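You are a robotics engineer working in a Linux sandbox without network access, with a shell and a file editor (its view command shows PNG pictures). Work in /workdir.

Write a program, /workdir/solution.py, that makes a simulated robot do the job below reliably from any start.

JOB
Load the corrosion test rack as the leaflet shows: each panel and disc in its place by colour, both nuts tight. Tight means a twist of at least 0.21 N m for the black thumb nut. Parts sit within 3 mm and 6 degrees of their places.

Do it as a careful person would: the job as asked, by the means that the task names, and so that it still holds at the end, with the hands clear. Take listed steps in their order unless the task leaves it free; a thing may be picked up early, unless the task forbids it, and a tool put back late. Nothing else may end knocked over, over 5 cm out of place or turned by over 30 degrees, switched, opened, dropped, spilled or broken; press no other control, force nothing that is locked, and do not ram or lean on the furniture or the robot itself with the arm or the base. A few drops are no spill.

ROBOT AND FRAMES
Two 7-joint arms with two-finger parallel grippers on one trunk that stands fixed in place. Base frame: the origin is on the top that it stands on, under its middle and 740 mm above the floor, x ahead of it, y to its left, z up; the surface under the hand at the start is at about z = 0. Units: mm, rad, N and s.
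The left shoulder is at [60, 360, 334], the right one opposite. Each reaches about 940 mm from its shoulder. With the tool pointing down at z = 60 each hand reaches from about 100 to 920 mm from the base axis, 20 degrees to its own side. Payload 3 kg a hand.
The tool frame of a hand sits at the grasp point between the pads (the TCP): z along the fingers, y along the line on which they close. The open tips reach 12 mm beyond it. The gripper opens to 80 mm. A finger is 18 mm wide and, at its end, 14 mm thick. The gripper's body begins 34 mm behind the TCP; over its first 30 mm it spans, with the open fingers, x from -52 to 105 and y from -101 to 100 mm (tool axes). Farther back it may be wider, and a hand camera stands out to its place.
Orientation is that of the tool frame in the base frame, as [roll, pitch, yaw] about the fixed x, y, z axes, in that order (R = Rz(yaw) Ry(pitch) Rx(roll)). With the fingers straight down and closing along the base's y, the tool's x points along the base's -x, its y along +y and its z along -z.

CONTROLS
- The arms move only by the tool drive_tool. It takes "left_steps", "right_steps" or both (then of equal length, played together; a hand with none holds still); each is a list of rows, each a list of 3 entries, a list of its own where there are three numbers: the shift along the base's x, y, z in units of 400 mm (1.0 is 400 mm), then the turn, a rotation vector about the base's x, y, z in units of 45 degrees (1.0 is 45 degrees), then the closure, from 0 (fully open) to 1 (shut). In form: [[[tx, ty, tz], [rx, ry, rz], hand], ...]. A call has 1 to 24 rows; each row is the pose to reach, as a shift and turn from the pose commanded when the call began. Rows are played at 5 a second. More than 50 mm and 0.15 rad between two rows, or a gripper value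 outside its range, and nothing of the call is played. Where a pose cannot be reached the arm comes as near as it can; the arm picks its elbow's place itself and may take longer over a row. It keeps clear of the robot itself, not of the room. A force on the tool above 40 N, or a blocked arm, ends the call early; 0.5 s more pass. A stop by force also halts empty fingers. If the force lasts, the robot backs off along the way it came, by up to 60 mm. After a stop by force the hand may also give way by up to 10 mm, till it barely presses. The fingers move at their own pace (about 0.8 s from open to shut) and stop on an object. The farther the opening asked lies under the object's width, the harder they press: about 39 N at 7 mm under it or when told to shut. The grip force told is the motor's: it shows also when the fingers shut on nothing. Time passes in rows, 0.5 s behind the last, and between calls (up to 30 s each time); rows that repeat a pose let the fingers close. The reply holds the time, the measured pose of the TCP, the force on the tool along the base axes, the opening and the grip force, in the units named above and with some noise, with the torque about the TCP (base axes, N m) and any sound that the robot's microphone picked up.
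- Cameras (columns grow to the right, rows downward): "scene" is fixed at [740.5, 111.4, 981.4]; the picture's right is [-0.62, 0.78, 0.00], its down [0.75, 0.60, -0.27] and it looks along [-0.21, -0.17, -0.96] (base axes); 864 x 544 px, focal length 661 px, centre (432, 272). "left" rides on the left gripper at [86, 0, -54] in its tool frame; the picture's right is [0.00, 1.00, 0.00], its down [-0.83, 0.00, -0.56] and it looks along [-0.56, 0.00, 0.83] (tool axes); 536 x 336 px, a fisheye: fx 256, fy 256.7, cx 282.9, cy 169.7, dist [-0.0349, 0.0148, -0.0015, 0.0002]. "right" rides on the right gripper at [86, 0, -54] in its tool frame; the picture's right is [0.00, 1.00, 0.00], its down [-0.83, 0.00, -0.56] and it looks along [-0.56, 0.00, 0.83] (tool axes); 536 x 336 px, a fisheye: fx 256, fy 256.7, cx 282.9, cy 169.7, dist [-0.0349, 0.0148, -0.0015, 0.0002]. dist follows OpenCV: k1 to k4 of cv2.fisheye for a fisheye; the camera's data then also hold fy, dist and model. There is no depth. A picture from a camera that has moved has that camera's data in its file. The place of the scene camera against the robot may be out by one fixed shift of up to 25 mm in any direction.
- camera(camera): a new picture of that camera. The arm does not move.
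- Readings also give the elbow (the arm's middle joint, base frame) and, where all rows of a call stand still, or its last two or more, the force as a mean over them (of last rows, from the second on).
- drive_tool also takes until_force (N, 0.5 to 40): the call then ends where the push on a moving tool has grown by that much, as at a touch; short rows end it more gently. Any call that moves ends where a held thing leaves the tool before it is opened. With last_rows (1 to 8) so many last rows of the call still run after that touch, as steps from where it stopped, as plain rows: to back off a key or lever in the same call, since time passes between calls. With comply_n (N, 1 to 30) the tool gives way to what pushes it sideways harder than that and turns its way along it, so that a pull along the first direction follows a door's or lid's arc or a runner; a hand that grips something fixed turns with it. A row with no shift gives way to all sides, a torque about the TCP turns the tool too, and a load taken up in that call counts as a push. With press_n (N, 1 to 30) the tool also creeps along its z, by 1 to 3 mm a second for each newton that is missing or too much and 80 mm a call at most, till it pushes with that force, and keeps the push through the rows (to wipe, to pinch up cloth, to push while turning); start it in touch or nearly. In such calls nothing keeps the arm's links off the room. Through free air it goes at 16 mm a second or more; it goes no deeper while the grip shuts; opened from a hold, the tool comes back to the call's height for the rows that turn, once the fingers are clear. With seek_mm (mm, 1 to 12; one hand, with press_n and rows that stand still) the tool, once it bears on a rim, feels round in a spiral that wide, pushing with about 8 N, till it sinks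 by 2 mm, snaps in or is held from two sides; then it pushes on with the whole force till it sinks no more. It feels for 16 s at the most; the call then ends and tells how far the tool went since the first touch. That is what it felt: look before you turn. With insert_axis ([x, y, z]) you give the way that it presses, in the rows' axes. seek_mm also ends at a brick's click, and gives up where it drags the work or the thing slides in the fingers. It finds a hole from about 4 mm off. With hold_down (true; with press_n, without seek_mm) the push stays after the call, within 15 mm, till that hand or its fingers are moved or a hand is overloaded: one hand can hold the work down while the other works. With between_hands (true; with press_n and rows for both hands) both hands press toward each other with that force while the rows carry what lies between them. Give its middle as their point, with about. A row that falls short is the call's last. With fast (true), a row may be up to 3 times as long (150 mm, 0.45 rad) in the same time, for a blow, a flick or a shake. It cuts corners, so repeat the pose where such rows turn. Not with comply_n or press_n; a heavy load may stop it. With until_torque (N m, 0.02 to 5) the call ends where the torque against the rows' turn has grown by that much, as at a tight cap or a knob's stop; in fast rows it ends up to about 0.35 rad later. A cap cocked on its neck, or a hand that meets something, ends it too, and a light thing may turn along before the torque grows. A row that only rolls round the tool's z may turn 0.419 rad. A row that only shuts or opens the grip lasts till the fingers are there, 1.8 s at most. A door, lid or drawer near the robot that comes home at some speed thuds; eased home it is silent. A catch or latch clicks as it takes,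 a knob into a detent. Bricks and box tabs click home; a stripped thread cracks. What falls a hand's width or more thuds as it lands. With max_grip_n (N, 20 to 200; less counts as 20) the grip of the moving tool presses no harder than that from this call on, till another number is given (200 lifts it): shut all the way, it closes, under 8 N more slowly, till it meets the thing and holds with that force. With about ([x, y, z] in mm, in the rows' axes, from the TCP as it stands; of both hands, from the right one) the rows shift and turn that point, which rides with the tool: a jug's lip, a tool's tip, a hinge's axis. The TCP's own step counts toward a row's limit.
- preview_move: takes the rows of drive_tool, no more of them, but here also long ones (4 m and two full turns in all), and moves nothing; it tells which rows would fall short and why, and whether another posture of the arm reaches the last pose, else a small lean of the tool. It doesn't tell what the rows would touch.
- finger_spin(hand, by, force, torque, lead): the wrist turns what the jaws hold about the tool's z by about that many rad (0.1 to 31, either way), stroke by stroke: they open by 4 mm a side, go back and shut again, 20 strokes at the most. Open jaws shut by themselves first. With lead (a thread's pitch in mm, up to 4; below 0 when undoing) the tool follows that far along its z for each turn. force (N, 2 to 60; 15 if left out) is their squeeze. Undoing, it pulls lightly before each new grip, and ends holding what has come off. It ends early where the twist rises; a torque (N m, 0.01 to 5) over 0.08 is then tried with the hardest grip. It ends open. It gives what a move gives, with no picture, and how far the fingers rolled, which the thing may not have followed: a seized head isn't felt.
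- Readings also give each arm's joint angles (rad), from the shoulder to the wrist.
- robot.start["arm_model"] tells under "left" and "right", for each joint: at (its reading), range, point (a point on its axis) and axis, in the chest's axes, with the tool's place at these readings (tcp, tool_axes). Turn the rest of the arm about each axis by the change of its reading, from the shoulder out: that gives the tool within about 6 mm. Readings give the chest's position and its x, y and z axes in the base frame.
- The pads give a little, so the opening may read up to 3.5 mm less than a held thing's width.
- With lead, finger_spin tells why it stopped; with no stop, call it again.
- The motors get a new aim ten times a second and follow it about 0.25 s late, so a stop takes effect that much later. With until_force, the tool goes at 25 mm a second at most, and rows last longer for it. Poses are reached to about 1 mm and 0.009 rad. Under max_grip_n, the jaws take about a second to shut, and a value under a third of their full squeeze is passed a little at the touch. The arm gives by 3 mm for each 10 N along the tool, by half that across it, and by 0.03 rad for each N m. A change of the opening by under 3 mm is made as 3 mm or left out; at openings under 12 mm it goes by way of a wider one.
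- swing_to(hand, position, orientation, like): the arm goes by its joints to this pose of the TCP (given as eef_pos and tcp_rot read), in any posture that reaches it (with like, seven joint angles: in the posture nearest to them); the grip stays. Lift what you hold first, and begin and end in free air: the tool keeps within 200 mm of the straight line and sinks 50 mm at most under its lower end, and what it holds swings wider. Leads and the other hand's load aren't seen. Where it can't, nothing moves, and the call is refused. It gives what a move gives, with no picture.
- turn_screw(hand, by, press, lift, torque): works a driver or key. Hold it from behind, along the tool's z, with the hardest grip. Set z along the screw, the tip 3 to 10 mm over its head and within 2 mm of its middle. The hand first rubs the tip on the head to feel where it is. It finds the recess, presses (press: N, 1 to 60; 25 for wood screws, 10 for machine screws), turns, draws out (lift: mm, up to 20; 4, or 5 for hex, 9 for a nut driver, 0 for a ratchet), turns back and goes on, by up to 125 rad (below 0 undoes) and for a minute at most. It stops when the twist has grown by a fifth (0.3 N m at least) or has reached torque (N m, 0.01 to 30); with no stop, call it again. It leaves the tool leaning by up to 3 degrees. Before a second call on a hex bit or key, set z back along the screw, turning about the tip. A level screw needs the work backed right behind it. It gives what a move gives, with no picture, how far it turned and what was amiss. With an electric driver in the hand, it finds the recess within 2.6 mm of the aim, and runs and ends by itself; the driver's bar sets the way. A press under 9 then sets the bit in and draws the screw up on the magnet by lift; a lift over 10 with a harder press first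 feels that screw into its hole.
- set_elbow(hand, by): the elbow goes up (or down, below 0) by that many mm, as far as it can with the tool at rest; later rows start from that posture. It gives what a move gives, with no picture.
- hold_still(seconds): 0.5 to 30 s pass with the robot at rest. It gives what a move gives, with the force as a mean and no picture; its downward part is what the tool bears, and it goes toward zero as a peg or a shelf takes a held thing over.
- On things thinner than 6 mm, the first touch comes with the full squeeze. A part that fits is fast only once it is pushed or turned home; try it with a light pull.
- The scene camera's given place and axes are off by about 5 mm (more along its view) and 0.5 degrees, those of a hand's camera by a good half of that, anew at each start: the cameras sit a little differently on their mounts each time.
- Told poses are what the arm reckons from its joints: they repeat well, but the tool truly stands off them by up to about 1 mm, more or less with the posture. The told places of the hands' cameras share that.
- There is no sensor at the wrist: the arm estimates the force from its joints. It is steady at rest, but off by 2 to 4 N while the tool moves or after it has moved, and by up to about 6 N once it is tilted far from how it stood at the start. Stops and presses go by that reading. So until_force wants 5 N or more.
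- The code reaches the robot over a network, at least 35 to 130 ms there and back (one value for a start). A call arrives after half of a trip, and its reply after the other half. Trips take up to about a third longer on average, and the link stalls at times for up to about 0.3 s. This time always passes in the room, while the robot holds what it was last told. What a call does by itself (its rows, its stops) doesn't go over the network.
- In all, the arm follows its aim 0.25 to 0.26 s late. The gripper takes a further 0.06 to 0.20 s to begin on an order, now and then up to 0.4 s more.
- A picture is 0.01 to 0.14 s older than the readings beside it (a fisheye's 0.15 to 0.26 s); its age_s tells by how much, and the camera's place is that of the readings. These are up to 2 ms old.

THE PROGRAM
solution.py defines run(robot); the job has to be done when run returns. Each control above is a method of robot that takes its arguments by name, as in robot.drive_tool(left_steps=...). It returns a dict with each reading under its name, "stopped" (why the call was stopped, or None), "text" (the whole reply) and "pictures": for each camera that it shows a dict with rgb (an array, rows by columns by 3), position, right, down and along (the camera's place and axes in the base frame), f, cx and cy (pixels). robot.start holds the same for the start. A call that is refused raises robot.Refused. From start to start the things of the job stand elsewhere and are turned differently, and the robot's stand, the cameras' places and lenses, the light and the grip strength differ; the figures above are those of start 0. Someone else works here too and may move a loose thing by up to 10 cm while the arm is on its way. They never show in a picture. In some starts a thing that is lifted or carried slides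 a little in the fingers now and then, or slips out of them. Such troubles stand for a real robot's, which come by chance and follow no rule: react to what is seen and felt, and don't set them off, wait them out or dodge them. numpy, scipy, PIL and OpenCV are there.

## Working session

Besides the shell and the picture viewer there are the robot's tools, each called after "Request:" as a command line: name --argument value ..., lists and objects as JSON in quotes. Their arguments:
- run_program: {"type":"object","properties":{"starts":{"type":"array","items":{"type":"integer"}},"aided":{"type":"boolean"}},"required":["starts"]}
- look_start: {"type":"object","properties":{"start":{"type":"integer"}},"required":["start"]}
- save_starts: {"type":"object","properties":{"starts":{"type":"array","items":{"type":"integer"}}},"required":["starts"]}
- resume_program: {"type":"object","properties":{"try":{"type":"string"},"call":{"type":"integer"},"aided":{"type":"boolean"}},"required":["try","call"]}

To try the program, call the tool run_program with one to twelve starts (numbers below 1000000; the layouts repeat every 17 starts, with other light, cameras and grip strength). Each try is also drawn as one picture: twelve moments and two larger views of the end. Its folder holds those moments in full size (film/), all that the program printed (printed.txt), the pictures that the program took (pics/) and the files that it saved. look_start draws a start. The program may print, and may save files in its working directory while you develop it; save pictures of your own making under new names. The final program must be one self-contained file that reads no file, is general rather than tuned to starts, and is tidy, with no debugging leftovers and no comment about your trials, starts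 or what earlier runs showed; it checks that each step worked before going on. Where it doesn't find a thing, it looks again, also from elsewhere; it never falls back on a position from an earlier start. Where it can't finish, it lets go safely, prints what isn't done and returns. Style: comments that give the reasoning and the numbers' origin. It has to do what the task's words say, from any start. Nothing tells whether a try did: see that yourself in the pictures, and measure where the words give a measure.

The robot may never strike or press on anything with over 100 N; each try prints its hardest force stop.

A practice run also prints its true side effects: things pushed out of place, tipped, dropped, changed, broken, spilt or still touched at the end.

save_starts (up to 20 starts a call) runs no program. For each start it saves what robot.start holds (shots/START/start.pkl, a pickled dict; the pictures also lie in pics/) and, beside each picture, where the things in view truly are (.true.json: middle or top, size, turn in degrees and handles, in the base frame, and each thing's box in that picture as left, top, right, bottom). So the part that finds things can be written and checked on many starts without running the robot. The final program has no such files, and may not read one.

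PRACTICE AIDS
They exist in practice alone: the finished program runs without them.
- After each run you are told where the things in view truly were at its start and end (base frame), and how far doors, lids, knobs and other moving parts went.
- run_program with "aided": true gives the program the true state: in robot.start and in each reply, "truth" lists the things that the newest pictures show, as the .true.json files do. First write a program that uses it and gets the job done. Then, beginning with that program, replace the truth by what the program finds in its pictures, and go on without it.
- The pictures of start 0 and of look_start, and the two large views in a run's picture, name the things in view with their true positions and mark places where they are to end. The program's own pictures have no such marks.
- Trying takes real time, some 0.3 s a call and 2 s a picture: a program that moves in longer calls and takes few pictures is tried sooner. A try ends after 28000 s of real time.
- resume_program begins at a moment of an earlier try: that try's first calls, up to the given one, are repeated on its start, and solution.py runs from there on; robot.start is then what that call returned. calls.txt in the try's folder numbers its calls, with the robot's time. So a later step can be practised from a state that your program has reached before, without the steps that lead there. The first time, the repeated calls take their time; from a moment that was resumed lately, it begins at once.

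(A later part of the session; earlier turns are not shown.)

```bash
cd /workdir; grep '^>>' runs/020_start52/log.txt | cut -c1-220 | head -70; grep -v '^>>' runs/020_start52/log.txt | tail -50 | cut -c1-230 | head -36
```

```text
>> flat 3s rack [390.9 -21.0 0.0] z[0.00 0.00 1.00] h44.8 0.54
>> mount [ 0.96 -0.26  1.85] [-0.35  0.14  0.02] rack [391.8 -18.1 -0.7] z[-0.00 -0.00 1.00] h44.7
>> mount [ 1.42 -0.94 -3.67] [0.48 0.14 0.06] rack [391.9 -16.6 -0.1] z[-0.00 -0.00 1.00] h44.6
>> flat 1s mat [420.6 11.2 0.0] z[0.00 0.00 1.00] h44.7 0.61
>> find red panel 2s 0.69 [129, 132, 48] t1H
>> find blue panel 4s 0.73 [189, 72, 47] t0H
>> find green panel 3s 0.61 [183, 186, 48] t0H
>> find orange funnel 47s 0.68 [329, 203, 46] t0
>> find orange funnel 6s 0.66 [329, 203, 47] t0
>> inspect orange funnel [328.9 203.3 46.5] z[-0.00 0.00 1.00] h-8.0 -> orange funnel [329.3 202.9 47.2] z[-0.00 -0.01 1.00] h-14.7
>> find copper disc 3s 0.73 [526, -152, 19] t0H; 0.70 [565, -299, 19] t0H
>> find brass disc 3s 0.77 [472, -205, 19] t1H; 0.76 [519, -252, 19] t0H
>> find white tube 20s 0.55 [264, 357, 53] t0
>> find white tube 0s 
>> inspect white tube [264.0 356.9 53.0] z[0.00 -0.00 1.00] h-0.5 -> None
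>> find white tube 2s 
>> inspect white tube [721.5 -85.7 23.1] z[0.78 -0.63 0.00] h-38.7 -> None
>> find white tube 3s 0.27 [237, 128, 53] t1
>> inspect white tube [237.9 129.3 22.8] z[0.66 -0.75 0.00] h-48.9 -> None
>> find white panel 17s 0.53 [243, 126, 48] t0H; 0.32 [269, 364, 48] t0H
>> find white panel 2s 0.59 [244, 123, 48] t0H
>> inspect white panel [243.0 125.7 47.8] z[0.00 -0.00 1.00] h45.0 H -> white panel [243.8 123.0 47.8] z[-0.00 0.00 1.00] h44.7 H
>> find white cup 3s 0.23 [265, 359, 23] t0
>> find white spacer 10s 0.65 [645, -48, 16] t0; 0.62 [696, -60, 16] t0; 0.61 [723, -182, 16] t0; 0.60 [677, -4, 8] t0; 0.60 [587, -350, 8] t0; 0.53 [721, -306, 8] t0
>> find white spacer 1s 0.66 [722, -305, 7] t0
>> inspect white spacer [720.7 -306.2 7.6] z[-0.00 -0.00 1.00] h6.5 -> white spacer [721.5 -305.5 7.2] z[-0.00 -0.00 1.00] h5.8
>> find black nut 12s 0.76 [456, 184, 16] t0; 0.73 [575, 119, 8] t0; 0.44 [358, 66, 34] t0; 0.39 [623, -233, 21] t90; 0.30 [606, -254, 21] t90
>> find black nut 1s 0.74 [455, 182, 16] t0
>> inspect black nut [455.6 183.6 16.0] z[0.00 -0.00 1.00] h-0.6 -> black nut [454.9 182.5 16.4] z[0.00 -0.00 1.00] h0.8
>> find black nut 1s 0.73 [573, 119, 8] t0
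>> inspect black nut [574.9 118.8 7.7] z[-0.00 -0.00 1.00] h0.5 -> black nut [573.5 118.8 8.3] z[0.00 0.00 1.00] h0.0
>> find steel disc 3s 0.77 [619, -246, 19] t0H; 0.74 [572, -199, 19] t0H
>> find white tube 22s 0.55 [265, 357, 53] t1
>> find white tube 0s 
>> inspect white tube [264.5 357.1 52.8] z[-0.00 -0.01 1.00] h0.4 -> None
>> find white tube 3s 0.21 [748, -99, 23] t90
>> inspect white tube [751.4 -105.2 23.0] z[0.71 -0.71 -0.00] h136.6 -> None
>> find white tube 19s 0.58 [264, 357, 53] t1
>> find white tube 0s 
>> inspect white tube [264.4 356.8 52.6] z[-0.00 -0.01 1.00] h1.7 -> None
>> recognise red panel [129.0 132.2 47.8] z[0.01 -0.00 1.00] h44.5 H -> [130.8 129.8 47.6] z[0.01 0.01 1.00] h44.5 0.74
>> PICKED 0s red panel [129.0 132.2 47.8] z[0.01 -0.00 1.00] h44.5 H right stage None held [-0.0 0.1 27.2] z[-0.00 -0.00 -1.00] h-89.9
>> sight [-0.0 0.5 27.8] z[-0.00 -0.01 -1.00] h-89.3 agree 0.75 0.77 0.56 True rack [392.5 -18.0 0.0] z[0.00 0.00 1.00] h44.8 TRUE held [-0.5  0.  27.2] tilt 25
>> LOWER red panel in slot 1 True
>> SEATED red panel in slot 1 2 [-0.6  -1.87 -0.78] [0.28 0.34 0.33] 0.62 0.57 True
>> recognise white panel [243.8 123.0 47.8] z[-0.00 0.00 1.00] h44.7 H -> [244.5 123.2 47.5] z[-0.00 0.00 1.00] h44.7 0.54
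>> PRINT Stopped: row 1 steps farther than a row can; nothing moved. Not done: white panel in slot 2, blue panel in slot 3, green panel in slot 4, steel disc on stud 1, copper disc on stud 2, white spacer on stud 1, whit
#478 preview_move right hand would fall short: row 2, 3, 4, 5, 6, 7, 8 (row 2: joint 6, 7 at its end (1 is at the shoulder); short by 7.0 mm and 0.105 rad; another posture of the
#479 preview_move right hand would fall short: row 3, 4, 5, 6, 7, 8, 9 (row 3: joint 5, 6 at its end (1 is at the shoulder); short by 12.0 mm and 0.297 rad; another posture of th
#480 preview_move right hand would fall short: row 4, 5, 6, 7, 8, 9, 10, 11 (row 4: joint 5, 6 at its end (1 is at the shoulder); short by 6.0 mm and 0.157 rad; another posture o
#481 preview_move right hand would fall short: row 2, 3, 4 (row 2: joint 6, 7 at its end (1 is at the shoulder); short by 31.0 mm and 0.314 rad; no clear posture reaches the last
#483 t463 drive r n24  p[236.8, 115.7, 151.4] F[0.6, -1.6, -1.7] T-0.15 e[58, -141, 577] gap11.0/0  
#484 camera right
#485 preview_move right hand would fall short: row 2, 3, 4, 5, 6, 7, 8 (row 2: the arm would meet the other arm; short by 2.0 mm and 0.175 rad; another posture of the arm reaches
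#486 preview_move right hand would fall short: row 2, 3, 4, 5, 6, 7, 8 (row 2: the arm would meet the other arm; short by 2.0 mm and 0.14 rad; another posture of the arm reaches 
#487 preview_move right hand would fall short: row 2, 3, 4, 5, 6, 7, 8 (row 2: the arm would meet the other arm; short by 2.0 mm and 0.209 rad; another posture of the arm reaches
#488 preview_move right hand would fall short: row 3, 4, 5, 6, 7, 8 (row 3: joint 5, 6 at its end (1 is at the shoulder); short by 4.0 mm and 0.279 rad; another posture of the ar
#489 preview_move right hand would fall short: row 2, 3, 4, 5, 6, 7, 8 (row 2: the arm would meet the other arm; short by 1.0 mm and 0.227 rad; another posture of the arm reaches
#490 preview_move right hand would fall short: row 3, 4, 5, 6, 7, 8 (row 3: joint 5, 6 at its end (1 is at the shoulder); short by 4.0 mm and 0.175 rad; another posture of the ar
#491 preview_move right hand would fall short: row 4, 5, 6, 7 (row 4: joint 5, 6 at its end (1 is at the shoulder); short by 4.0 mm and 0.314 rad; another posture of the arm reac
#492 preview_move right hand would fall short: row 3, 4, 5, 6, 7, 8, 9, 10, 11, 12, 13, 14, 15, 16, 17 (row 3: the arm would meet the other arm; short by 2.0 mm and 0.209 rad; an
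#493 preview_move right hand would fall short: row 5, 6, 7, 8, 9, 10, 11, 12, 13, 14, 15, 16, 17 (row 5: joint 5, 6 at its end (1 is at the shoulder); short by 2.0 mm and 0.279 r
#494 preview_move right hand would fall short: row 7, 8, 9, 10, 11, 12, 13, 14, 15, 16, 17 (row 7: joint 5, 6 at its end (1 is at the shoulder); short by 4.0 mm and 0.349 rad; an
#495 preview_move right hand would fall short: row 8, 9, 10, 11, 12, 13, 14, 15, 16, 17 (row 8: joint 6, 7 at its end (1 is at the shoulder); short by 3.0 mm and 0.244 rad; anoth
#496 t465 drive r n24  p[237.1, 115.1, 174.0] F[2.0, -0.4, -0.1] T-0.07 e[65, -154, 587] gap11.0/0  
#497 drive_tool REFUSED row 1 steps farther than a row can; nothing moved
#498 t466 drive r n24  p[237.1, 115.2, 173.9] F[1.7, -0.3, 0.1] T-0.08 e[65, -154, 587] gap11.0/0  
#499 drive_tool REFUSED row 1 steps farther than a row can; nothing moved
Traceback (most recent call last):
  File "solution.py", line 2029, in run
    try: _run(Spy(robot))
         ~~~~^^^^^^^^^^^^
  File "solution.py", line 1939, in run
    job.leave()
    ~~~~~~~~~^^
  File "solution.py", line 1930, in leave
    self.park(arm)
    ~~~~~~~~~^^^^^
  File "solution.py", line 1382, in park
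    arm.move(*arm.course(arm.aim, tool(self.bench.over_table(PARKS[arm.side], 150)), 290, BULK))
    ~~~~~~~~^^^^^^^^^^^^^^^^^^^^^^^^^^^^^^^^^^^^^^^^^^^^^^^^^^^^^^^^^^^^^^^^^^^^^^^^^^^^^^^^^^^^
  File "solution.py", line 1143, in move
    return self.drive(rows[1:] + rows[-1:], **options)
```

View /workdir/runs/020_start0/film.png

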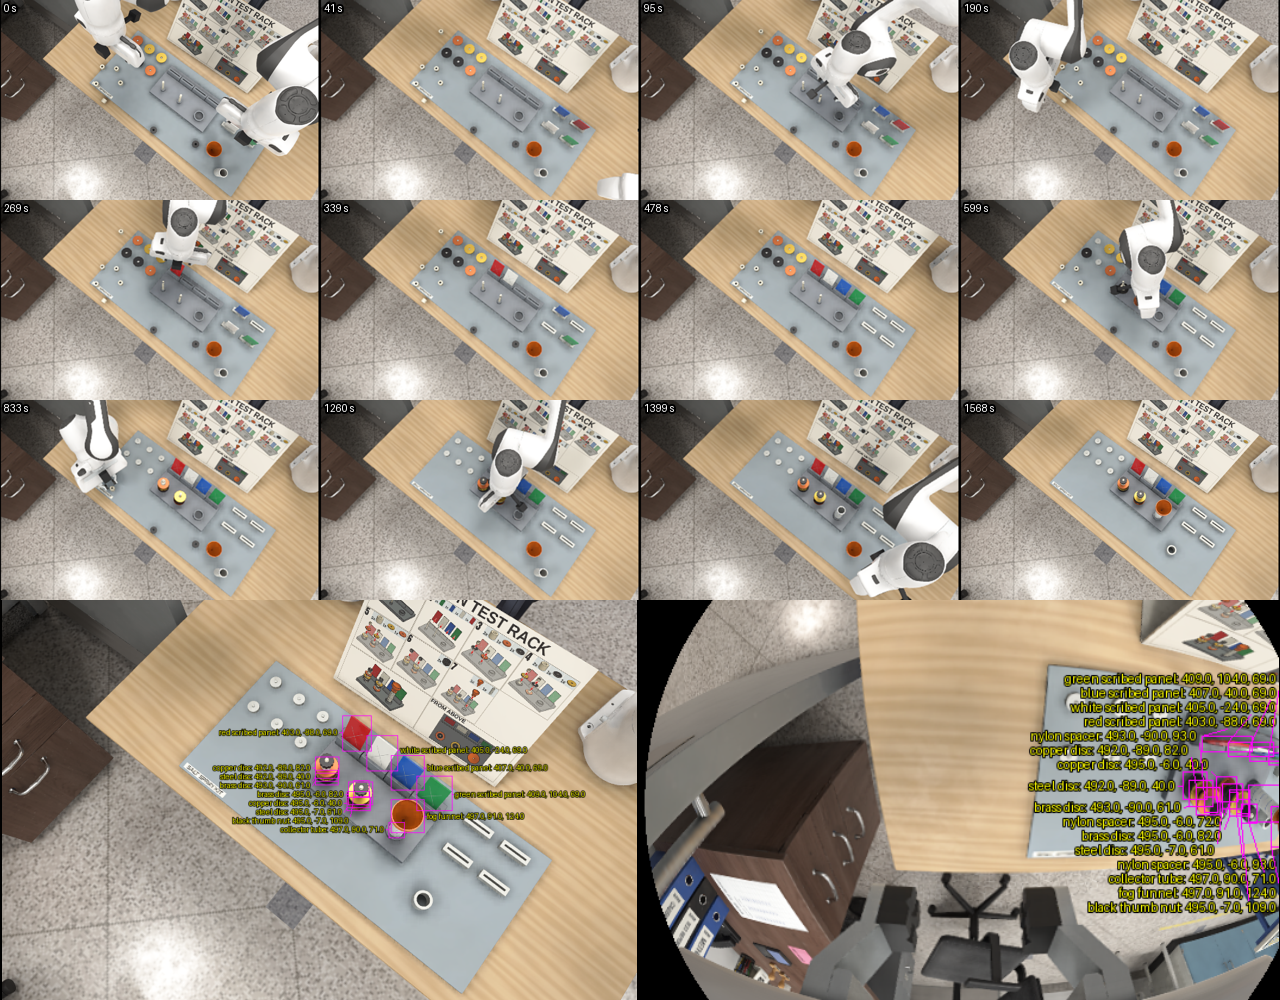

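```bash
cd /workdir; grep '^>>' runs/020_start0/log.txt | grep -v 'recognise\|PICKED\|>> flat\|LOWER.*True' | cut -c4-190 | sed 's/z\[[-0.]* [-0.]* -\?1.00\]//g' | tail -n +25
```

```text
find steel disc 3s 0.76 [465, -312, 19] t0H; 0.76 [465, -246, 19] t0H
sight [-0.3 0.2 26.7]  h-90.0 agree 0.82 0.82 0.67 True rack [465.0 9.6 0.0]  h-0.2 TRUE held [ 0.4  0.4 27.5] tilt 24
SEATED red panel in slot 1 2 [-1.86 -0.1   1.22] [ 0.64 -0.47  0.59] 0.70 0.63 True
sight [0.1 0.2 27.3]  h-90.0 agree 0.77 0.77 0.64 True rack [465.4 9.6 0.0]  h-0.2 TRUE held [ 1.3  0.8 27.1] tilt 24
SEATED white panel in slot 2 2 [-1.88  0.63  0.87] [0.48 0.21 0.63] 0.59 0.63 True
sight [-0.3 0.1 27.4]  h-90.1 agree 0.80 0.79 0.65 True rack [464.7 9.7 0.0]  h-0.1 TRUE held [ 0.6  1.  28.1] tilt 24
SEATED blue panel in slot 3 2 [-1.65  0.55 -0.17] [-0.42  0.36 -0.24] 0.62 0.68 True
pick raised the green panel slipped out of the fingers
PRINT Trying again: the green panel slipped out of the fingers.
find green panel 4s 0.75 [458, 300, 48] t0H
find green panel 2s 0.75 [459, 300, 48] t0H
inspect green panel [458.1 300.0 48.1]  h-0.6 H -> green panel [459.3 300.2 48.2] z[-0.01 -0.00 1.00] h-0.6 H
sight [-0.3 0.2 27.0]  h-90.2 agree 0.80 0.80 0.65 True rack [463.7 10.1 0.0]  h-0.4 TRUE held [ 0.8  0.8 27.9] tilt 24
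SEATED green panel in slot 4 2 [-1.53  0.77  1.44] [-0.07 -2.1  -0.34] 0.70 0.61 True
pick raised the steel disc slipped out of the fingers
PRINT Trying again: the steel disc slipped out of the fingers.
find steel disc 1s 0.76 [465, -246, 19] t0H
find steel disc 0s 0.74 [465, -246, 19] t0H
inspect steel disc [464.9 -246.3 19.0]  h-0.0 H -> steel disc [464.8 -246.3 19.5]  h3.7 H
sight [0.1 -0.1 4.0] z[0.01 -0.00 -1.00] h-179.9 agree 0.59 0.61 0.54 True rack [465.3 10.1 0.0]  h-0.0 TRUE held [0.8 0.3 4.2] tilt 1
SEATED steel disc on stud 1 1 [-0.16  0.37  0.23] [0.5  0.5  0.01] 0.76 0.76 True
sight [-1.1 -0.0 5.1] z[0.02 -0.01 -1.00] h179.8 agree 0.65 0.65 0.63 True rack [465.0 10.0 0.0]  h0.0 TRUE held [0.6 0.8 5.1] tilt 0
SEATED copper disc on stud 2 1 [ 0.39  0.88 -0.77] [0.28 0.82 0.  ] 0.72 0.72 True
sight [-1.5 0.1 7.0]  h-180.0 agree 0.56 0.57 0.55 True rack [465.0 9.9 0.0]  h0.1 TRUE held [0.4 0.7 6.6] tilt 1
SEATED white spacer on stud 1 1 [-0.43  0.47  0.75] [ 0.26  0.58 -0.  ] 0.80 0.80 True
sight [-1.6 -0.0 7.0] z[-0.02 0.00 -1.00] h-179.9 agree 0.59 0.59 0.61 True rack [465.3 10.4 0.0]  h0.1 TRUE held [0.5 0.4 6.9] tilt 0
SEATED white spacer on stud 2 1 [ 0.02 -0.53  0.89] [1.05 1.09 0.  ] 0.75 0.75 True
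sight [0.6 -0.2 3.7] z[-0.01 0.00 -1.00] h179.9 agree 0.64 0.64 0.53 True rack [465.1 10.0 0.0]  h0.0 TRUE held [1.2 0.6 4.6] tilt 0
SEATED brass disc on stud 1 1 [ 0.23  0.98 -0.33] [0.68 0.47 0.  ] 0.76 0.76 True
sight [-0.8 0.1 4.9] z[0.01 0.00 -1.00] h179.9 agree 0.61 0.64 0.62 True rack [465.1 10.5 0.0]  h0.1 TRUE held [0.7 0.5 4.5] tilt 1
SEATED steel disc on stud 2 1 [-1.35 -1.19  0.31] [ 0.48  0.24 -0.  ] 0.20 0.00 True
SEATED steel disc on stud 2 3 [-2.5  -2.37 -0.26] [ 0.73  1.09 -0.  ] 0.40 0.14 True
sight [-1.1 0.0 6.6] z[-0.01 -0.00 -1.00] h179.9 agree 0.60 0.60 0.55 True rack [461.2 7.1 0.0]  h-1.0 TRUE held [1.1 0.2 6.7] tilt 1
SEATED white spacer on stud 1 1 [-0.84 -0.2   0.64] [ 1.72 -0.09 -0.  ] 0.72 0.72 True
sight [-1.7 0.1 7.3] z[-0.02 0.00 -1.00] h179.8 agree 0.56 0.58 0.62 True rack [461.7 6.9 0.0]  h-1.4 TRUE held [0.  0.8 6. ] tilt 1
SEATED white spacer on stud 2 1 [-0.72  0.35  0.68] [1.45 0.5  0.  ] 0.73 0.72 True
sight [-1.5 -0.2 5.1] z[0.01 -0.00 -1.00] h180.0 agree 0.65 0.65 0.48 True rack [461.0 6.9 0.0]  h-1.4 TRUE held [-1.   1.   5.4] tilt 1
SEATED copper disc on stud 1 1 [-0.19 -0.06  0.21] [-0.01  0.12  0.  ] 0.70 0.70 True
sight [-2.6 -0.1 5.7] z[0.03 -0.01 -1.00] h-180.0 agree 0.65 0.66 0.60 True rack [461.5 7.1 0.0]  h-1.3 TRUE held [-1.   0.2  5.4] tilt 0
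SEATED brass disc on stud 2 1 [-0.3   0.48  0.58] [-0.11  0.77 -0.  ] 0.74 0.74 True
sight [-1.0 0.0 6.8] z[-0.03 0.00 -1.00] h180.0 agree 0.62 0.62 0.52 True rack [461.1 6.8 0.0]  h-1.3 TRUE held [0.6 1.1 6.1] tilt 1
SEATED white spacer on stud 1 1 [-0.05 -0.1   0.78] [1.29 0.56 0.  ] 0.74 0.74 True
find white spacer 1s 0.70 [625, -252, 16] t0
inspect white spacer [624.4 -249.8 16.0]  h74.6 -> white spacer [624.9 -252.5 15.7]  h5.6
SET DOWN white spacer [624.9 -252.5 15.7]  h5.6
sight [-1.1 -0.0 6.8] z[-0.03 0.00 -1.00] h179.9 agree 0.58 0.59 0.59 True rack [461.4 6.9 0.0]  h-0.8 TRUE held [0.9 1.1 6.2] tilt 0
SEATED white spacer on stud 2 1 [-0.12 -0.19  0.73] [ 1.09  1.   -0.  ] 0.67 0.67 True
sight [0.6 0.1 6.9] z[0.25 -0.00 -0.97] h180.0 agree 0.58 0.57 0.61 True rack [460.4 6.5 0.0]  h-1.5 
twist 0.28
twist 0.44
twist 0.5
SEATED black nut on stud 1 1 [-0.66  0.33  1.13] [-0.13 -0.2  -0.  ] 0.69 0.69 True
sight [1.0 0.0 5.9]  h-180.0 agree 0.54 0.54 0.62 True rack [461.5 7.0 0.0]  h-1.4 
twist 0.43
twist 0.45
SEATED black nut on stud 2 1 [-0.76 -0.83  1.32] [ 0.16  0.01 -0.  ] 0.73 0.72 True
sight [1.0 0.1 36.1]  h-179.9 agree 0.79 0.79 0.59 True rack [459.9 6.9 0.0]  h-1.8 TRUE held [ 1.   0.7 37.2] tilt 0
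SEATED tube in the socket 1 [-0.48 -0.88  0.92] [-0.47  0.18  0.  ] 0.81 0.81 True
PRINT Trying again: the orange funnel slipped out of the fingers.
find orange funnel 16s 0.76 [575, 210, 47] t0
find orange funnel 5s 0.73 [575, 211, 47] t0
inspect orange funnel [574.7 210.3 46.7]  h-10.6 -> orange funnel [574.9 210.5 47.1]  h-15.9
pick raised the jaws didn't shut on the orange funnel
PRINT Trying again: the jaws didn't shut on the orange funnel.
find orange funnel 16s 0.75 [574, 210, 47] t0
find orange funnel 5s 0.73 [574, 210, 47] t0
inspect orange funnel [574.1 210.1 46.8]  h-6.8 -> orange funnel [574.0 210.3 47.3]  h-18.4
pick raised the jaws didn't shut on the orange funnel
PRINT Trying again: the jaws didn't shut on the orange funnel.
find orange funnel 16s 0.75 [574, 210, 47] t0
find orange funnel 5s 0.74 [574, 210, 47] t0
inspect orange funnel [573.9 210.0 46.8]  h-7.0 -> orange funnel [574.0 210.3 47.2]  h-17.4
pick raised the jaws didn't shut on the orange funnel
PRINT Trying again: the jaws didn't shut on the orange funnel.
find orange funnel 16s 0.75 [574, 210, 47] t0
find orange funnel 5s 0.74 [574, 211, 47] t0
inspect orange funnel [573.7 210.1 46.6]  h-6.3 -> orange funnel [573.8 210.5 47.5]  h-18.6
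sight [-0.1 0.2 34.7]  h179.9 agree 0.67 0.67 0.48 True rack [459.9 7.0 0.0]  h-1.8 
SEATED funnel on the tube 1 [-1.3  -1.04 -2.51] [ 0.04  0.01 -0.02] 0.73 0.72 True
SEATED red panel in slot 1 2 [-1.77  0.96  0.73] [-0.9  -0.12 -0.77] 0.73 0.70 True
SEATED white panel in slot 2 2 [-2.17  0.18 -0.44] [-0.23 -3.02 -0.29] 0.70 0.60 True
SEATED blue panel in slot 3 2 [-1.72 -0.2   0.33] [ 0.53 -1.08 -2.18] 0.68 0.57 True
SEATED green panel in slot 4 2 [-1.97 -0.14  0.59] [-0.32  0.26  0.57] 0.60 0.59 True
SEATED tube in the socket 2 [-0.33 -0.46 -0.69] [ 0.08 -1.94  0.  ] 0.53 0.53 True
SEATED funnel on the tube 2 [-1.1  -0.38 -1.48] [-0.23  0.18  4.87] 0.73 0.74 True
```

```bash
cd /workdir; grep -c preview runs/020_start52/log.txt runs/020_start0/log.txt; grep -v 'preview' runs/020_start52/log.txt | cut -c1-130 | tail -150 | head -132 | grep -v '^>> find' | sed 's/F\[.*\] T[-0-9.]* //' | awk 'NR%1==0' | grep -v camera | head -110
```

```text
runs/020_start52/log.txt:309
runs/020_start0/log.txt:4
#126 t186 drive r n15  p[238.5, 116.8, 149.4] e[141, -233, 624] gap80.0/0  
#129 t191 drive r n21  p[253.8, 123.9, 149.8] e[155, -240, 623] gap80.0/0  
>> inspect white panel [243.0 125.7 47.8] z[0.00 -0.00 1.00] h45.0 H -> white panel [243.8 123.0 47.8] z[-0.00 0.00 1.00] h44.7 H
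#132 t211 drive r n24  p[633.6, -250.4, 150.9] e[251, -326, 597] gap80.0/0  
#133 t213 drive r n5  p[687.5, -303.8, 150.3] e[285, -333, 570] gap80.0/0  
#136 t218 drive r n21  p[729.5, -337.8, 149.9] e[301, -376, 553] gap80.0/0  
>> inspect white spacer [720.7 -306.2 7.6] z[-0.00 -0.00 1.00] h6.5 -> white spacer [721.5 -305.5 7.2] z[-0.00 -0.00 1.00] h5.8
#138 t236 drive r n24  p[530.9, -370.7, 329.9] e[70, -350, 660] gap80.0/0  
#140 t241 drive l n24  p[470.0, 207.3, 149.9] e[140, 330, 649] gap80.0/0  
#143 t246 drive l n21  p[428.7, 188.6, 150.2] e[124, 329, 653] gap80.0/0  
>> inspect black nut [455.6 183.6 16.0] z[0.00 -0.00 1.00] h-0.6 -> black nut [454.9 182.5 16.4] z[0.00 -0.00 1.00] h0.8
#146 t252 drive l n21  p[592.0, 146.1, 149.7] e[234, 311, 606] gap80.0/0  
#149 t257 drive l n21  p[542.9, 126.0, 149.9] e[210, 291, 616] gap80.0/0  
>> inspect black nut [574.9 118.8 7.7] z[-0.00 -0.00 1.00] h0.5 -> black nut [573.5 118.8 8.3] z[0.00 0.00 1.00] h0.0
#151 t265 drive l n18  p[214.0, 295.7, 329.2] e[-226, 463, 453] gap80.0/0  
#153 t271 drive r n24  p[794.6, -337.1, 277.9] e[302, -373, 553] gap80.0/0  
#156 t273 drive r n9  p[668.1, -209.4, 278.4] e[217, -339, 620] gap80.0/0  
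#159 t276 drive r n9  p[540.8, -81.3, 278.3] e[152, -313, 644] gap80.0/0  
#161 t281 drive r n24  p[531.0, -370.9, 329.5] e[71, -344, 660] gap80.0/0  
#162 t282 drive r n1  p[531.1, -370.7, 329.6] e[71, -344, 660] gap80.0/0  
#164 t284 drive l n7  p[239.3, 195.7, 288.9] e[-100, 420, 612] gap80.0/0  
#167 t290 drive l n24  p[360.1, 91.3, 283.2] e[46, 407, 657] gap80.0/0  
#168 t294 drive l n18  p[442.9, 19.1, 278.8] e[104, 340, 657] gap80.0/0  
#171 t321 drive l n24  p[345.5, 239.7, 193.8] e[47, 401, 658] gap80.0/0  
#172 t325 drive l n14  p[295.7, 350.5, 151.9] e[50, 382, 660] gap80.0/0  
#175 t327 drive l n6  p[296.5, 361.6, 151.8] e[48, 385, 659] gap80.0/0  
#177 t330 drive l n11  p[213.9, 295.8, 329.8] e[-227, 462, 452] gap80.0/0  
>> inspect white tube [264.5 357.1 52.8] z[-0.00 -0.01 1.00] h0.4 -> None
#241 t337 drive r n15  p[664.9, -55.6, 151.1] e[285, -281, 557] gap80.0/0  
#244 t342 drive r n24  p[781.1, -171.3, 153.9] e[366, -396, 444] gap80.0/0  
#245 t344 drive r n6  p[801.7, -190.7, 150.9] e[378, -388, 402] gap80.0/0  
>> inspect white tube [751.4 -105.2 23.0] z[0.71 -0.71 -0.00] h136.6 -> None
#248 t353 drive r n24  p[697.7, -218.1, 259.6] e[279, -386, 575] gap80.0/0  
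#249 t355 drive r n6  p[680.4, -223.4, 278.6] e[257, -376, 594] gap80.0/0  
#252 t357 drive r n9  p[553.9, -95.1, 278.0] e[180, -332, 636] gap80.0/0  
#255 t360 drive r n9  p[427.1, 32.6, 278.7] e[132, -302, 647] gap80.0/0  
#257 t364 drive r n18  p[530.9, -370.7, 330.5] e[70, -339, 660] gap80.0/0  
#259 t367 drive l n11  p[242.8, 216.0, 289.3] e[-62, 446, 625] gap80.0/0  
#262 t369 drive l n7  p[328.1, 130.6, 278.9] e[10, 390, 655] gap80.0/0  
#265 t390 drive l n11  p[295.0, 350.1, 152.3] e[47, 379, 660] gap80.0/0  
#268 t392 drive l n6  p[296.4, 360.8, 151.9] e[48, 382, 660] gap80.0/0  
#270 t395 drive l n11  p[213.4, 295.3, 329.6] e[-231, 452, 451] gap80.0/0  
>> inspect white tube [264.4 356.8 52.6] z[-0.00 -0.01 1.00] h1.7 -> None
#334 t405 drive r n23  p[126.2, 122.2, 149.9] e[156, -241, 623] gap80.0/0  
#337 t410 drive r n21  p[139.6, 132.8, 149.8] e[216, -252, 600] gap80.0/0  
#338 t412 set_e r n0 by=300 p[139.6, 132.6, 149.5] e[91, -232, 633] gap80.0/0  
>> recognise red panel [129.0 132.2 47.8] z[0.01 -0.00 1.00] h44.5 H -> [130.8 129.8 47.6] z[0.01 0.01 1.00] h44.5 0.74
#341 t416 drive r n12  p[130.6, 129.6, 119.4] e[91, -212, 624] gap17.5/0  
#342 t417 drive r n2  p[130.8, 130.6, 96.6] e[96, -196, 614] gap17.5/0  
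#343 t418 drive r n5 until_force=9 p[131.0, 129.9, 74.7] e[100, -180, 604] gap17.5/0  
#344 t419 drive r n1 max_grip_n=200.0 p[131.1, 130.0, 74.8] e[100, -181, 604] gap3.0/39  
#345 t421 drive r n4  p[131.7, 129.7, 104.6] e[95, -202, 618] gap3.0/39  
>> PICKED 0s red panel [129.0 132.2 47.8] z[0.01 -0.00 1.00] h44.5 H right stage None held [-0.0 0.1 27.2] z[-0.00 -0.00 -1.00] h-
#347 t425 drive r n18  p[400.2, -130.0, 124.7] e[148, -318, 646] gap3.0/39  
>> sight [-0.0 0.5 27.8] z[-0.00 -0.01 -1.00] h-89.3 agree 0.75 0.77 0.56 True rack [392.5 -18.0 0.0] z[0.00 0.00 1.00] h44.8 TRUE
#349 t426 drive r n2  p[402.9, -128.8, 120.8] e[155, -315, 643] gap3.0/39  
#350 t428 drive r n6 until_force=9 p[405.0, -126.5, 109.8] e[167, -308, 638] gap3.0/39  
#351 t429 drive r n4 until_force=18 p[400.4, -121.3, 110.0] e[164, -307, 639] gap3.0/39  
#352 t431 drive r n7 until_force=18 p[411.5, -131.8, 106.3] e[206, -313, 622] gap3.0/39  
#353 t432 drive r n2 until_force=18 p[412.6, -132.7, 105.0] e[210, -318, 621] gap3.0/39  
#354 t434 drive r n5 until_force=9 p[415.3, -130.2, 95.2] e[224, -326, 615] gap3.0/39 stopped in row 5: 
>> LOWER red panel in slot 1 True
#355 t435 drive r n1  p[415.2, -130.3, 95.1] e[224, -326, 615] gap11.0/0  
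#356 t436 drive r n2  p[415.2, -130.3, 95.1] e[224, -326, 615] gap11.0/0  
#357 t437 drive r n4  p[404.8, -140.7, 137.6] e[177, -299, 633] gap11.0/0  
#383 t443 drive r n18  p[397.5, -143.4, 150.7] e[141, -227, 621] gap11.0/0  
#405 t449 drive r n24  p[407.8, -118.5, 155.3] e[110, -160, 587] gap11.0/0  
#406 t450 set_e r n0 by=300 p[407.8, -118.5, 155.3] e[115, -165, 591] gap11.0/0  
>> SEATED red panel in slot 1 2 [-0.6  -1.87 -0.78] [0.28 0.34 0.33] 0.62 0.57 True
#443 t456 drive r n15  p[243.6, 65.6, 150.8] e[108, -178, 601] gap11.0/0  
#483 t463 drive r n24  p[236.8, 115.7, 151.4] e[58, -141, 577] gap11.0/0  
>> recognise white panel [243.8 123.0 47.8] z[-0.00 0.00 1.00] h44.7 H -> [244.5 123.2 47.5] z[-0.00 0.00 1.00] h44.7 0.54
#496 t465 drive r n24  p[237.1, 115.1, 174.0] e[65, -154, 587] gap11.0/0  
#497 drive_tool REFUSED row 1 steps farther than a row can; nothing moved
>> PRINT Stopped: row 1 steps farther than a row can; nothing moved. Not done: white panel in slot 2, blue panel in slot 3, green 
#498 t466 drive r n24  p[237.1, 115.2, 173.9] e[65, -154, 587] gap11.0/0  
#499 drive_tool REFUSED row 1 steps farther than a row can; nothing moved
Traceback (most recent call last):
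  File "solution.py", line 2029, in run
    try: _run(Spy(robot))
         ~~~~^^^^^^^^^^^^
  File "solution.py", line 1939, in run
    job.leave()
    ~~~~~~~~~^^
  File "solution.py", line 1930, in leave
    self.park(arm)
    ~~~~~~~~~^^^^^
  File "solution.py", line 1382, in park
```

```bash
cd /workdir; L=runs/020_start52/log.txt; for n in 178 179 200 239 271 272 300 332 358 359 370 381 384 385 400 403 407 420 441 444 460; do grep "^#$n " $L | cut -c1-200; done; head -c 1500 runs/020_start52/calls.txt; echo; grep -n "^ *38[23]\b" runs/020_start52/calls.txt | cut -c1-600
```

```text
#178 preview_move right hand would fall short: row 7, 8, 9 (row 7: the arm would meet the other arm; short by 57.0 mm and 0.035 rad; no clear posture reaches the last pose from h
#179 preview_move right hand would fall short: row 7, 8, 9 (row 7: the arm would meet the other arm; short by 38.0 mm and 0.017 rad; no clear posture reaches the last pose from h
#200 preview_move right hand would fall short: row 8, 9 (row 8: the arm would meet the other arm; short by 37.0 mm and 0.122 rad; no clear posture reaches the last pose from here
#239 preview_move right hand would fall short: row 8 (row 8: the arm would meet the other arm; short by 61.0 mm and 0.052 rad; no clear posture reaches the last pose from here; i
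#271 preview_move right hand would fall short: row 7, 8, 9 (row 7: the arm would meet the other arm; short by 54.0 mm and 0.035 rad; no clear posture reaches the last pose from h
#272 preview_move right hand would fall short: row 7, 8, 9 (row 7: the arm would meet the other arm; short by 38.0 mm and 0.017 rad; no clear posture reaches the last pose from h
#300 preview_move right hand would fall short: row 8, 9, 10 (row 8: the arm would meet the other arm; short by 66.0 mm and 0.279 rad; no clear posture reaches the last pose from 
#332 preview_move right hand would fall short: row 8 (row 8: the arm would meet the other arm; short by 57.0 mm and 0.052 rad; no clear posture reaches the last pose from here; i
#358 preview_move right hand would fall short: row 5, 6, 7, 8 (row 5: joint 5, 6, 7 at its end (1 is at the shoulder); short by 5.0 mm and 0.297 rad; another posture of the arm r
#359 preview_move right hand would fall short: row 5, 6, 7, 8, 9 (row 5: joint 6, 7 at its end (1 is at the shoulder); short by 3.0 mm and 0.105 rad; another posture of the arm r
#370 preview_move right hand would fall short: row 3, 4, 5, 6, 7 (row 3: joint 5, 6 at its end (1 is at the shoulder); short by 4.0 mm and 0.122 rad; another posture of the arm r
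#381 preview_move right hand would fall short: row 7, 8, 9 (row 7: joint 6, 7 at its end (1 is at the shoulder); short by 2.0 mm and 0.157 rad; another posture of the arm reaches
#384 camera right
#385 preview_move right hand would fall short: row 4, 5, 6, 7 (row 4: joint 5, 6 at its end (1 is at the shoulder); short by 3.0 mm and 0.122 rad; another posture of the arm reac
#400 preview_move right hand would fall short: row 4, 5, 6, 7 (row 4: joint 5, 6 at its end (1 is at the shoulder); short by 9.0 mm and 0.279 rad; another posture of the arm reac
#403 preview_move right hand would fall short: row 2, 3, 4, 5, 6 (row 2: joint 6, 7 at its end (1 is at the shoulder); short by 4.0 mm and 0.052 rad; another posture of the arm r
#407 camera right
#420 preview_move right hand would fall short: row 2, 3, 4, 5, 6, 7, 8, 9 (row 2: joint 5, 6 at its end (1 is at the shoulder); short by 21.0 mm and 0.105 rad; no clear posture r
#441 preview_move right hand would fall short: row 6, 7, 8, 9, 10, 11 (row 6: joint 6, 7 at its end (1 is at the shoulder); short by 24.0 mm and 0.175 rad; another posture of the
#444 camera right
#460 preview_move right hand would fall short: row 2, 3, 4, 5, 6, 7 (row 2: joint 6, 7 at its end (1 is at the shoulder); short by 5.0 mm and 0.07 rad; another posture of the arm
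1 4.8 s drive_tool
2 4.8 s preview_move
3 7.8 s drive_tool
4 7.8 s camera
5 7.9 s preview_move
6 10.3 s drive_tool
7 10.3 s camera
8 10.4 s preview_move
9 12.7 s drive_tool
10 12.8 s camera
11 15.5 s preview_move
12 17.4 s drive_tool
13 17.4 s camera
14 17.5 s preview_move
15 21.7 s drive_tool
16 21.7 s camera
17 21.8 s preview_move
18 25.9 s drive_tool
19 26.0 s camera
20 32.1 s drive_tool
21 35.5 s drive_tool
22 35.6 s preview_move
23 38.4 s drive_tool
24 38.4 s camera
25 38.5 s preview_move
26 42.7 s drive_tool
27 42.7 s camera
28 42.8 s preview_move
29 48.1 s drive_tool
30 48.2 s camera
31 48.3 s preview_move
32 52.4 s drive_tool
33 52.5 s camera
34 52.5 s preview_move
35 56.7 s drive_tool
36 56.8 s camera
37 86.8 s preview_move
38 90.4 s drive_tool
39 90.4 s camera
40 90.5 s preview_move
41 95.9 s drive_tool
42 95.9 s camera
43 126.0 s preview_move
44 127.9 s drive_tool
45 128.0 s camera
46 128.0 s preview_move
47 129.8 s drive_tool
48 129.8 s camera
49 132.6 s drive_tool
50 134.2 s set_elbow
51 134.3 s preview_move
52 134.3 s preview_move
53 134.4 s preview_move
54 134.5 s preview_move
55 134.6 s preview_move
56 134.6 s preview_move
57 134.7 s preview_move
58 134.8 s preview_move
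59 134.8 s preview_move
60 134.8 s preview_move
61 134.9 s preview_move
62 135.0 s preview_move
63 135.0 s preview_move
64 135.1 s preview_move
65 135.1 s preview_move
66 135.2 s preview_move
67 135.2 s preview_move
68 135.3 s preview_move
69 135.3 s preview_move
70 135.4 s preview_move
71 135.
382:382 438.5 s preview_move
383:383 442.7 s drive_tool
```

```bash
cd /workdir; L=runs/020_start0/log.txt; grep -n "funnel slipped" $L; awk '/SEATED tube in the socket 1/{f=1} f' $L | grep -v '^>> find\|inspect\|camera' | cut -c1-150 | head -48; awk '/SEATED brass disc on stud 1/{f=1} /SEATED steel disc on stud 2 3/{f=0} f' $L | cut -c1-200
```

```text
646:>> PRINT Trying again: the orange funnel slipped out of the fingers.
>> SEATED tube in the socket 1 [-0.48 -0.88  0.92] [-0.47  0.18  0.  ] 0.81 0.81 True
#586 t1338 drive l n11  p[574.0, 210.6, 126.3] F[-0.3, -0.3, 0.1] T0.14 e[219, 292, 611] gap70.5/0  
>> recognise orange funnel [574.0 210.0 47.3] z[0.01 -0.00 1.00] h-59.8 -> [574.3 209.9 47.3] z[0.00 0.00 1.00] h-67.4 0.75
#588 t1339 drive l n3  p[574.7, 210.2, 103.1] F[-1.1, -0.4, -0.9] T0.24 e[233, 289, 602] gap70.5/0  
#589 t1341 drive l n5 until_force=9 p[574.4, 209.8, 81.4] F[-1.7, 0.6, -0.6] T0.12 e[245, 283, 592] gap70.5/0  
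#590 t1342 drive l n1 max_grip_n=20 p[574.4, 209.8, 81.2] F[-1.7, 0.6, -0.4] T0.13 e[245, 283, 592] gap55.1/18  
#591 t1344 drive l n4  p[574.4, 210.4, 111.4] F[1.0, 0.3, -2.0] T-0.03 e[228, 292, 606] gap55.1/17  
>> PICKED 0s orange funnel [574.0 210.0 47.3] z[0.01 -0.00 1.00] h-14.8 left stage None held [0.2 0.1 33.9] z[-0.00 -0.00 -1.00] h-179.7
#593 t1345 drive l n11  p[568.8, 201.8, 208.6] F[0.8, 1.1, -0.3] T-0.03 e[173, 318, 637] gap40.6/0 stopped in row 4: the held thing left the tool 
#594 t1347 drive l n1  p[568.9, 201.8, 208.6] F[0.7, 1.2, -0.5] T-0.03 e[173, 318, 637] gap29.6/0  
>> PRINT Trying again: the orange funnel slipped out of the fingers.
#596 t1350 drive l n12  p[607.0, 276.0, 243.3] F[-0.5, -1.2, -1.4] T0.02 e[174, 334, 639] gap29.6/0  
#599 t1355 drive l n24  p[485.3, 212.0, 243.0] F[0.4, -0.1, -1.9] T-0.04 e[102, 349, 658] gap29.6/0  
#602 t1376 drive l n21  p[579.5, 218.5, 150.0] F[0.7, -0.5, 0.5] T0.05 e[209, 310, 620] gap29.6/0  
#605 t1381 drive l n21  p[564.9, 212.1, 150.0] F[-0.3, 0.2, -1.0] T0.02 e[206, 297, 619] gap29.6/0  
#608 t1390 drive l n12  p[575.1, 210.4, 125.8] F[-1.4, -0.1, 0.0] T0.14 e[221, 296, 611] gap71.3/0  
>> recognise orange funnel [574.9 210.5 47.1] z[0.00 0.00 1.00] h-60.9 -> [575.2 210.4 47.1] z[0.00 0.00 1.00] h-67.7 0.75
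#610 t1391 drive l n2  p[575.6, 210.4, 102.9] F[-2.0, -0.2, -0.5] T0.17 e[235, 293, 602] gap71.3/0  
#611 t1392 drive l n5 until_force=9 p[574.9, 210.7, 81.1] F[-0.3, -0.3, 1.7] T0.1 e[247, 289, 592] gap71.3/0  
#612 t1394 drive l n1 max_grip_n=20 p[574.9, 210.3, 81.2] F[0.1, 0.4, 1.3] T0.02 e[247, 288, 592] gap54.2/20  
#613 t1395 drive l n1  p[575.3, 210.4, 81.2] F[-0.1, 0.6, 1.2] T0.02 e[247, 288, 592] gap71.3/0  
#614 t1396 drive l n3  p[575.0, 210.5, 126.4] F[-0.4, -0.8, 0.3] T0.1 e[221, 300, 612] gap71.3/0  
>> pick raised the jaws didn't shut on the orange funnel
>> PRINT Trying again: the jaws didn't shut on the orange funnel.
#616 t1399 drive l n12  p[611.5, 286.0, 243.4] F[-0.3, 0.1, 0.3] T-0.01 e[177, 338, 638] gap71.3/0  
#619 t1405 drive l n24  p[491.5, 219.3, 243.6] F[0.7, -1.5, -0.5] T0.1 e[104, 347, 657] gap71.3/0  
#622 t1426 drive l n21  p[578.6, 218.1, 150.1] F[-1.9, 1.0, 1.2] T0.01 e[210, 313, 620] gap71.3/0  
#625 t1431 drive l n21  p[564.4, 211.4, 150.2] F[0.2, 0.8, 0.3] T0.17 e[207, 300, 619] gap71.3/0  
#628 t1439 drive l n12  p[574.4, 210.6, 126.0] F[-0.9, -0.8, -0.1] T0.16 e[223, 306, 612] gap71.3/0  
>> recognise orange funnel [574.0 210.3 47.3] z[0.00 0.00 1.00] h-63.4 -> [574.6 210.3 47.3] z[-0.01 0.00 1.00] h-71.0 0.75
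#630 t1440 drive l n3  p[574.2, 210.3, 103.0] F[-0.7, 0.5, 0.3] T0.19 e[235, 299, 603] gap71.3/0  
#631 t1442 drive l n5 until_force=9 p[574.8, 210.4, 81.4] F[-1.4, -0.5, 0.9] T0.2 e[249, 294, 593] gap71.3/0  
#632 t1444 drive l n1 max_grip_n=20 p[574.8, 210.4, 81.4] F[-1.4, -0.6, 0.9] T0.22 e[249, 294, 593] gap53.9/18  
#633 t1445 drive l n1  p[574.9, 210.4, 81.4] F[-1.3, -0.5, 0.8] T0.22 e[249, 294, 593] gap70.8/0  
#634 t1446 drive l n3  p[574.5, 210.1, 126.1] F[0.3, -1.1, 0.1] T0.06 e[222, 305, 612] gap70.8/0  
>> pick raised the jaws didn't shut on the orange funnel
>> PRINT Trying again: the jaws didn't shut on the orange funnel.
#636 t1449 drive l n11  p[610.8, 286.1, 243.6] F[-1.0, -2.0, -0.4] T0.07 e[177, 339, 638] gap70.8/0  
#639 t1454 drive l n24  p[491.3, 218.7, 243.6] F[1.7, -0.4, 1.0] T-0.05 e[103, 346, 657] gap70.8/0  
#642 t1475 drive l n21  p[577.9, 218.0, 149.6] F[0.2, -0.9, 2.0] T0.09 e[212, 321, 620] gap70.8/0  
#645 t1480 drive l n21  p[564.1, 211.3, 150.0] F[1.0, -1.2, 0.0] T0.0 e[208, 304, 620] gap70.8/0  
#648 t1489 drive l n12  p[573.7, 210.0, 126.0] F[0.4, 1.0, 0.0] T0.01 e[223, 309, 612] gap70.8/0  
>> recognise orange funnel [574.0 210.3 47.2] z[0.00 -0.00 1.00] h-62.4 -> [574.2 210.3 47.2] z[-0.00 0.00 1.00] h-70.5 0.75
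#650 t1490 drive l n3  p[573.9, 210.2, 102.7] F[-0.6, -1.3, 1.3] T0.15 e[238, 307, 603] gap70.8/0  
#651 t1492 drive l n5 until_force=9 p[574.6, 210.4, 81.4] F[-1.0, -0.9, 0.6] T0.19 e[251, 303, 593] gap70.8/0  
#652 t1494 drive l n1 max_grip_n=20 p[574.7, 210.3, 81.4] F[-1.2, -1.3, 0.9] T0.19 e[251, 304, 593] gap53.9/19  
#653 t1495 drive l n1  p[574.7, 210.3, 81.4] F[-1.3, -1.2, 0.8] T0.18 e[251, 304, 593] gap70.8/0  
#654 t1496 drive l n3  p[573.6, 210.7, 126.8] F[1.0, 0.0, -0.9] T0.03 e[224, 312, 613] gap70.8/0  
>> SEATED brass disc on stud 1 1 [ 0.23  0.98 -0.33] [0.68 0.47 0.  ] 0.76 0.76 True
#342 t636 drive r n14  p[464.5, -311.9, 68.2] F[-1.0, 0.7, -2.1] T-0.02 e[208, -387, 624] gap60.3/0  
#343 camera right
>> recognise steel disc [464.6 -312.1 19.1] z[-0.00 0.00 1.00] h46.6 H -> [465.5 -311.4 19.3] z[0.01 0.01 1.00] h50.4 0.70
#344 t638 drive r n2  p[465.8, -311.3, 45.8] F[-0.4, 0.3, -2.0] T-0.18 e[231, -392, 610] gap60.3/0  
#345 t639 drive r n5 until_force=9 p[465.7, -311.8, 24.3] F[-2.3, 1.0, -0.4] T0.01 e[251, -392, 597] gap60.3/0  
#346 t641 drive r n1 max_grip_n=200.0 p[465.7, -311.9, 24.3] F[-2.2, 0.9, -0.5] T0.0 e[251, -392, 597] gap44.4/39  
#347 t642 drive r n4  p[465.9, -311.6, 53.3] F[-0.9, 1.5, -4.0] T-0.07 e[223, -391, 615] gap44.4/39  
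>> PICKED 0s steel disc [464.6 -312.1 19.1] z[-0.00 0.00 1.00] h1.6 H right stage None held [-0.3 0.0 5.0] z[-0.00 -0.00 -1.00] h179.9
#349 t647 drive r n18  p[499.8, -1.9, 139.2] F[-1.2, 1.9, -2.9] T0.05 e[264, -323, 586] gap44.4/40  
#350 t648 set_e r n0 by=300 p[499.6, -1.6, 139.3] F[-0.1, 1.8, -3.5] T-0.01 e[228, -277, 601] gap44.4/39  
#351 camera right
>> sight [-0.8 0.1 4.9] z[0.01 0.00 -1.00] h179.9 agree 0.61 0.64 0.62 True rack [465.1 10.5 0.0] z[0.00 0.00 1.00] h0.1 TRUE held [0.7 0.5 4.5] tilt 1
#352 t649 drive r n2  p[500.1, -2.1, 132.5] F[-1.3, 1.5, -2.3] T0.03 e[231, -275, 599] gap44.4/39  
#353 t650 drive r n10 until_force=9 p[500.0, -1.6, 127.2] F[-0.9, -0.6, -3.9] T-0.14 e[234, -274, 596] gap44.4/38 stopped in row 3: TOUCH 
#354 t671 drive r n3 press_n=8 seek_mm=4 insert_axis=[-0.0, -0.0, -1.0] p[495.0, -6.5, 86.9] F[-6.4, -1.0, 8.0] T-0.04 e[253, -268, 581] gap43.8/36  {'the right tool went since the first touch': [-4.8
>> LOWER steel disc on stud 2 True
#355 t673 drive r n1  p[495.2, -6.6, 86.9] F[1.0, 2.8, -1.2] T-0.04 e[253, -268, 581] gap51.9/0  
#356 t674 drive r n2  p[495.2, -6.6, 86.9] F[0.7, 2.8, -1.0] T-0.04 e[253, -268, 581] gap51.9/0  
#357 t676 drive r n4  p[495.4, -5.9, 127.8] F[-0.5, 0.3, -3.4] T-0.04 e[232, -278, 599] gap51.9/0  
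#358 camera right
>> SEATED steel disc on stud 2 1 [-1.35 -1.19  0.31] [ 0.48  0.24 -0.  ] 0.20 0.00 True
#360 t681 drive r n21  p[497.5, -3.0, 149.7] F[-1.3, -0.4, -2.7] T0.01 e[214, -257, 603] gap51.9/0  
#361 camera right
#363 t686 drive r n21  p[502.3, -3.1, 149.7] F[-1.9, 0.6, -2.4] T-0.06 e[223, -278, 605] gap51.9/0  
#364 camera right
```

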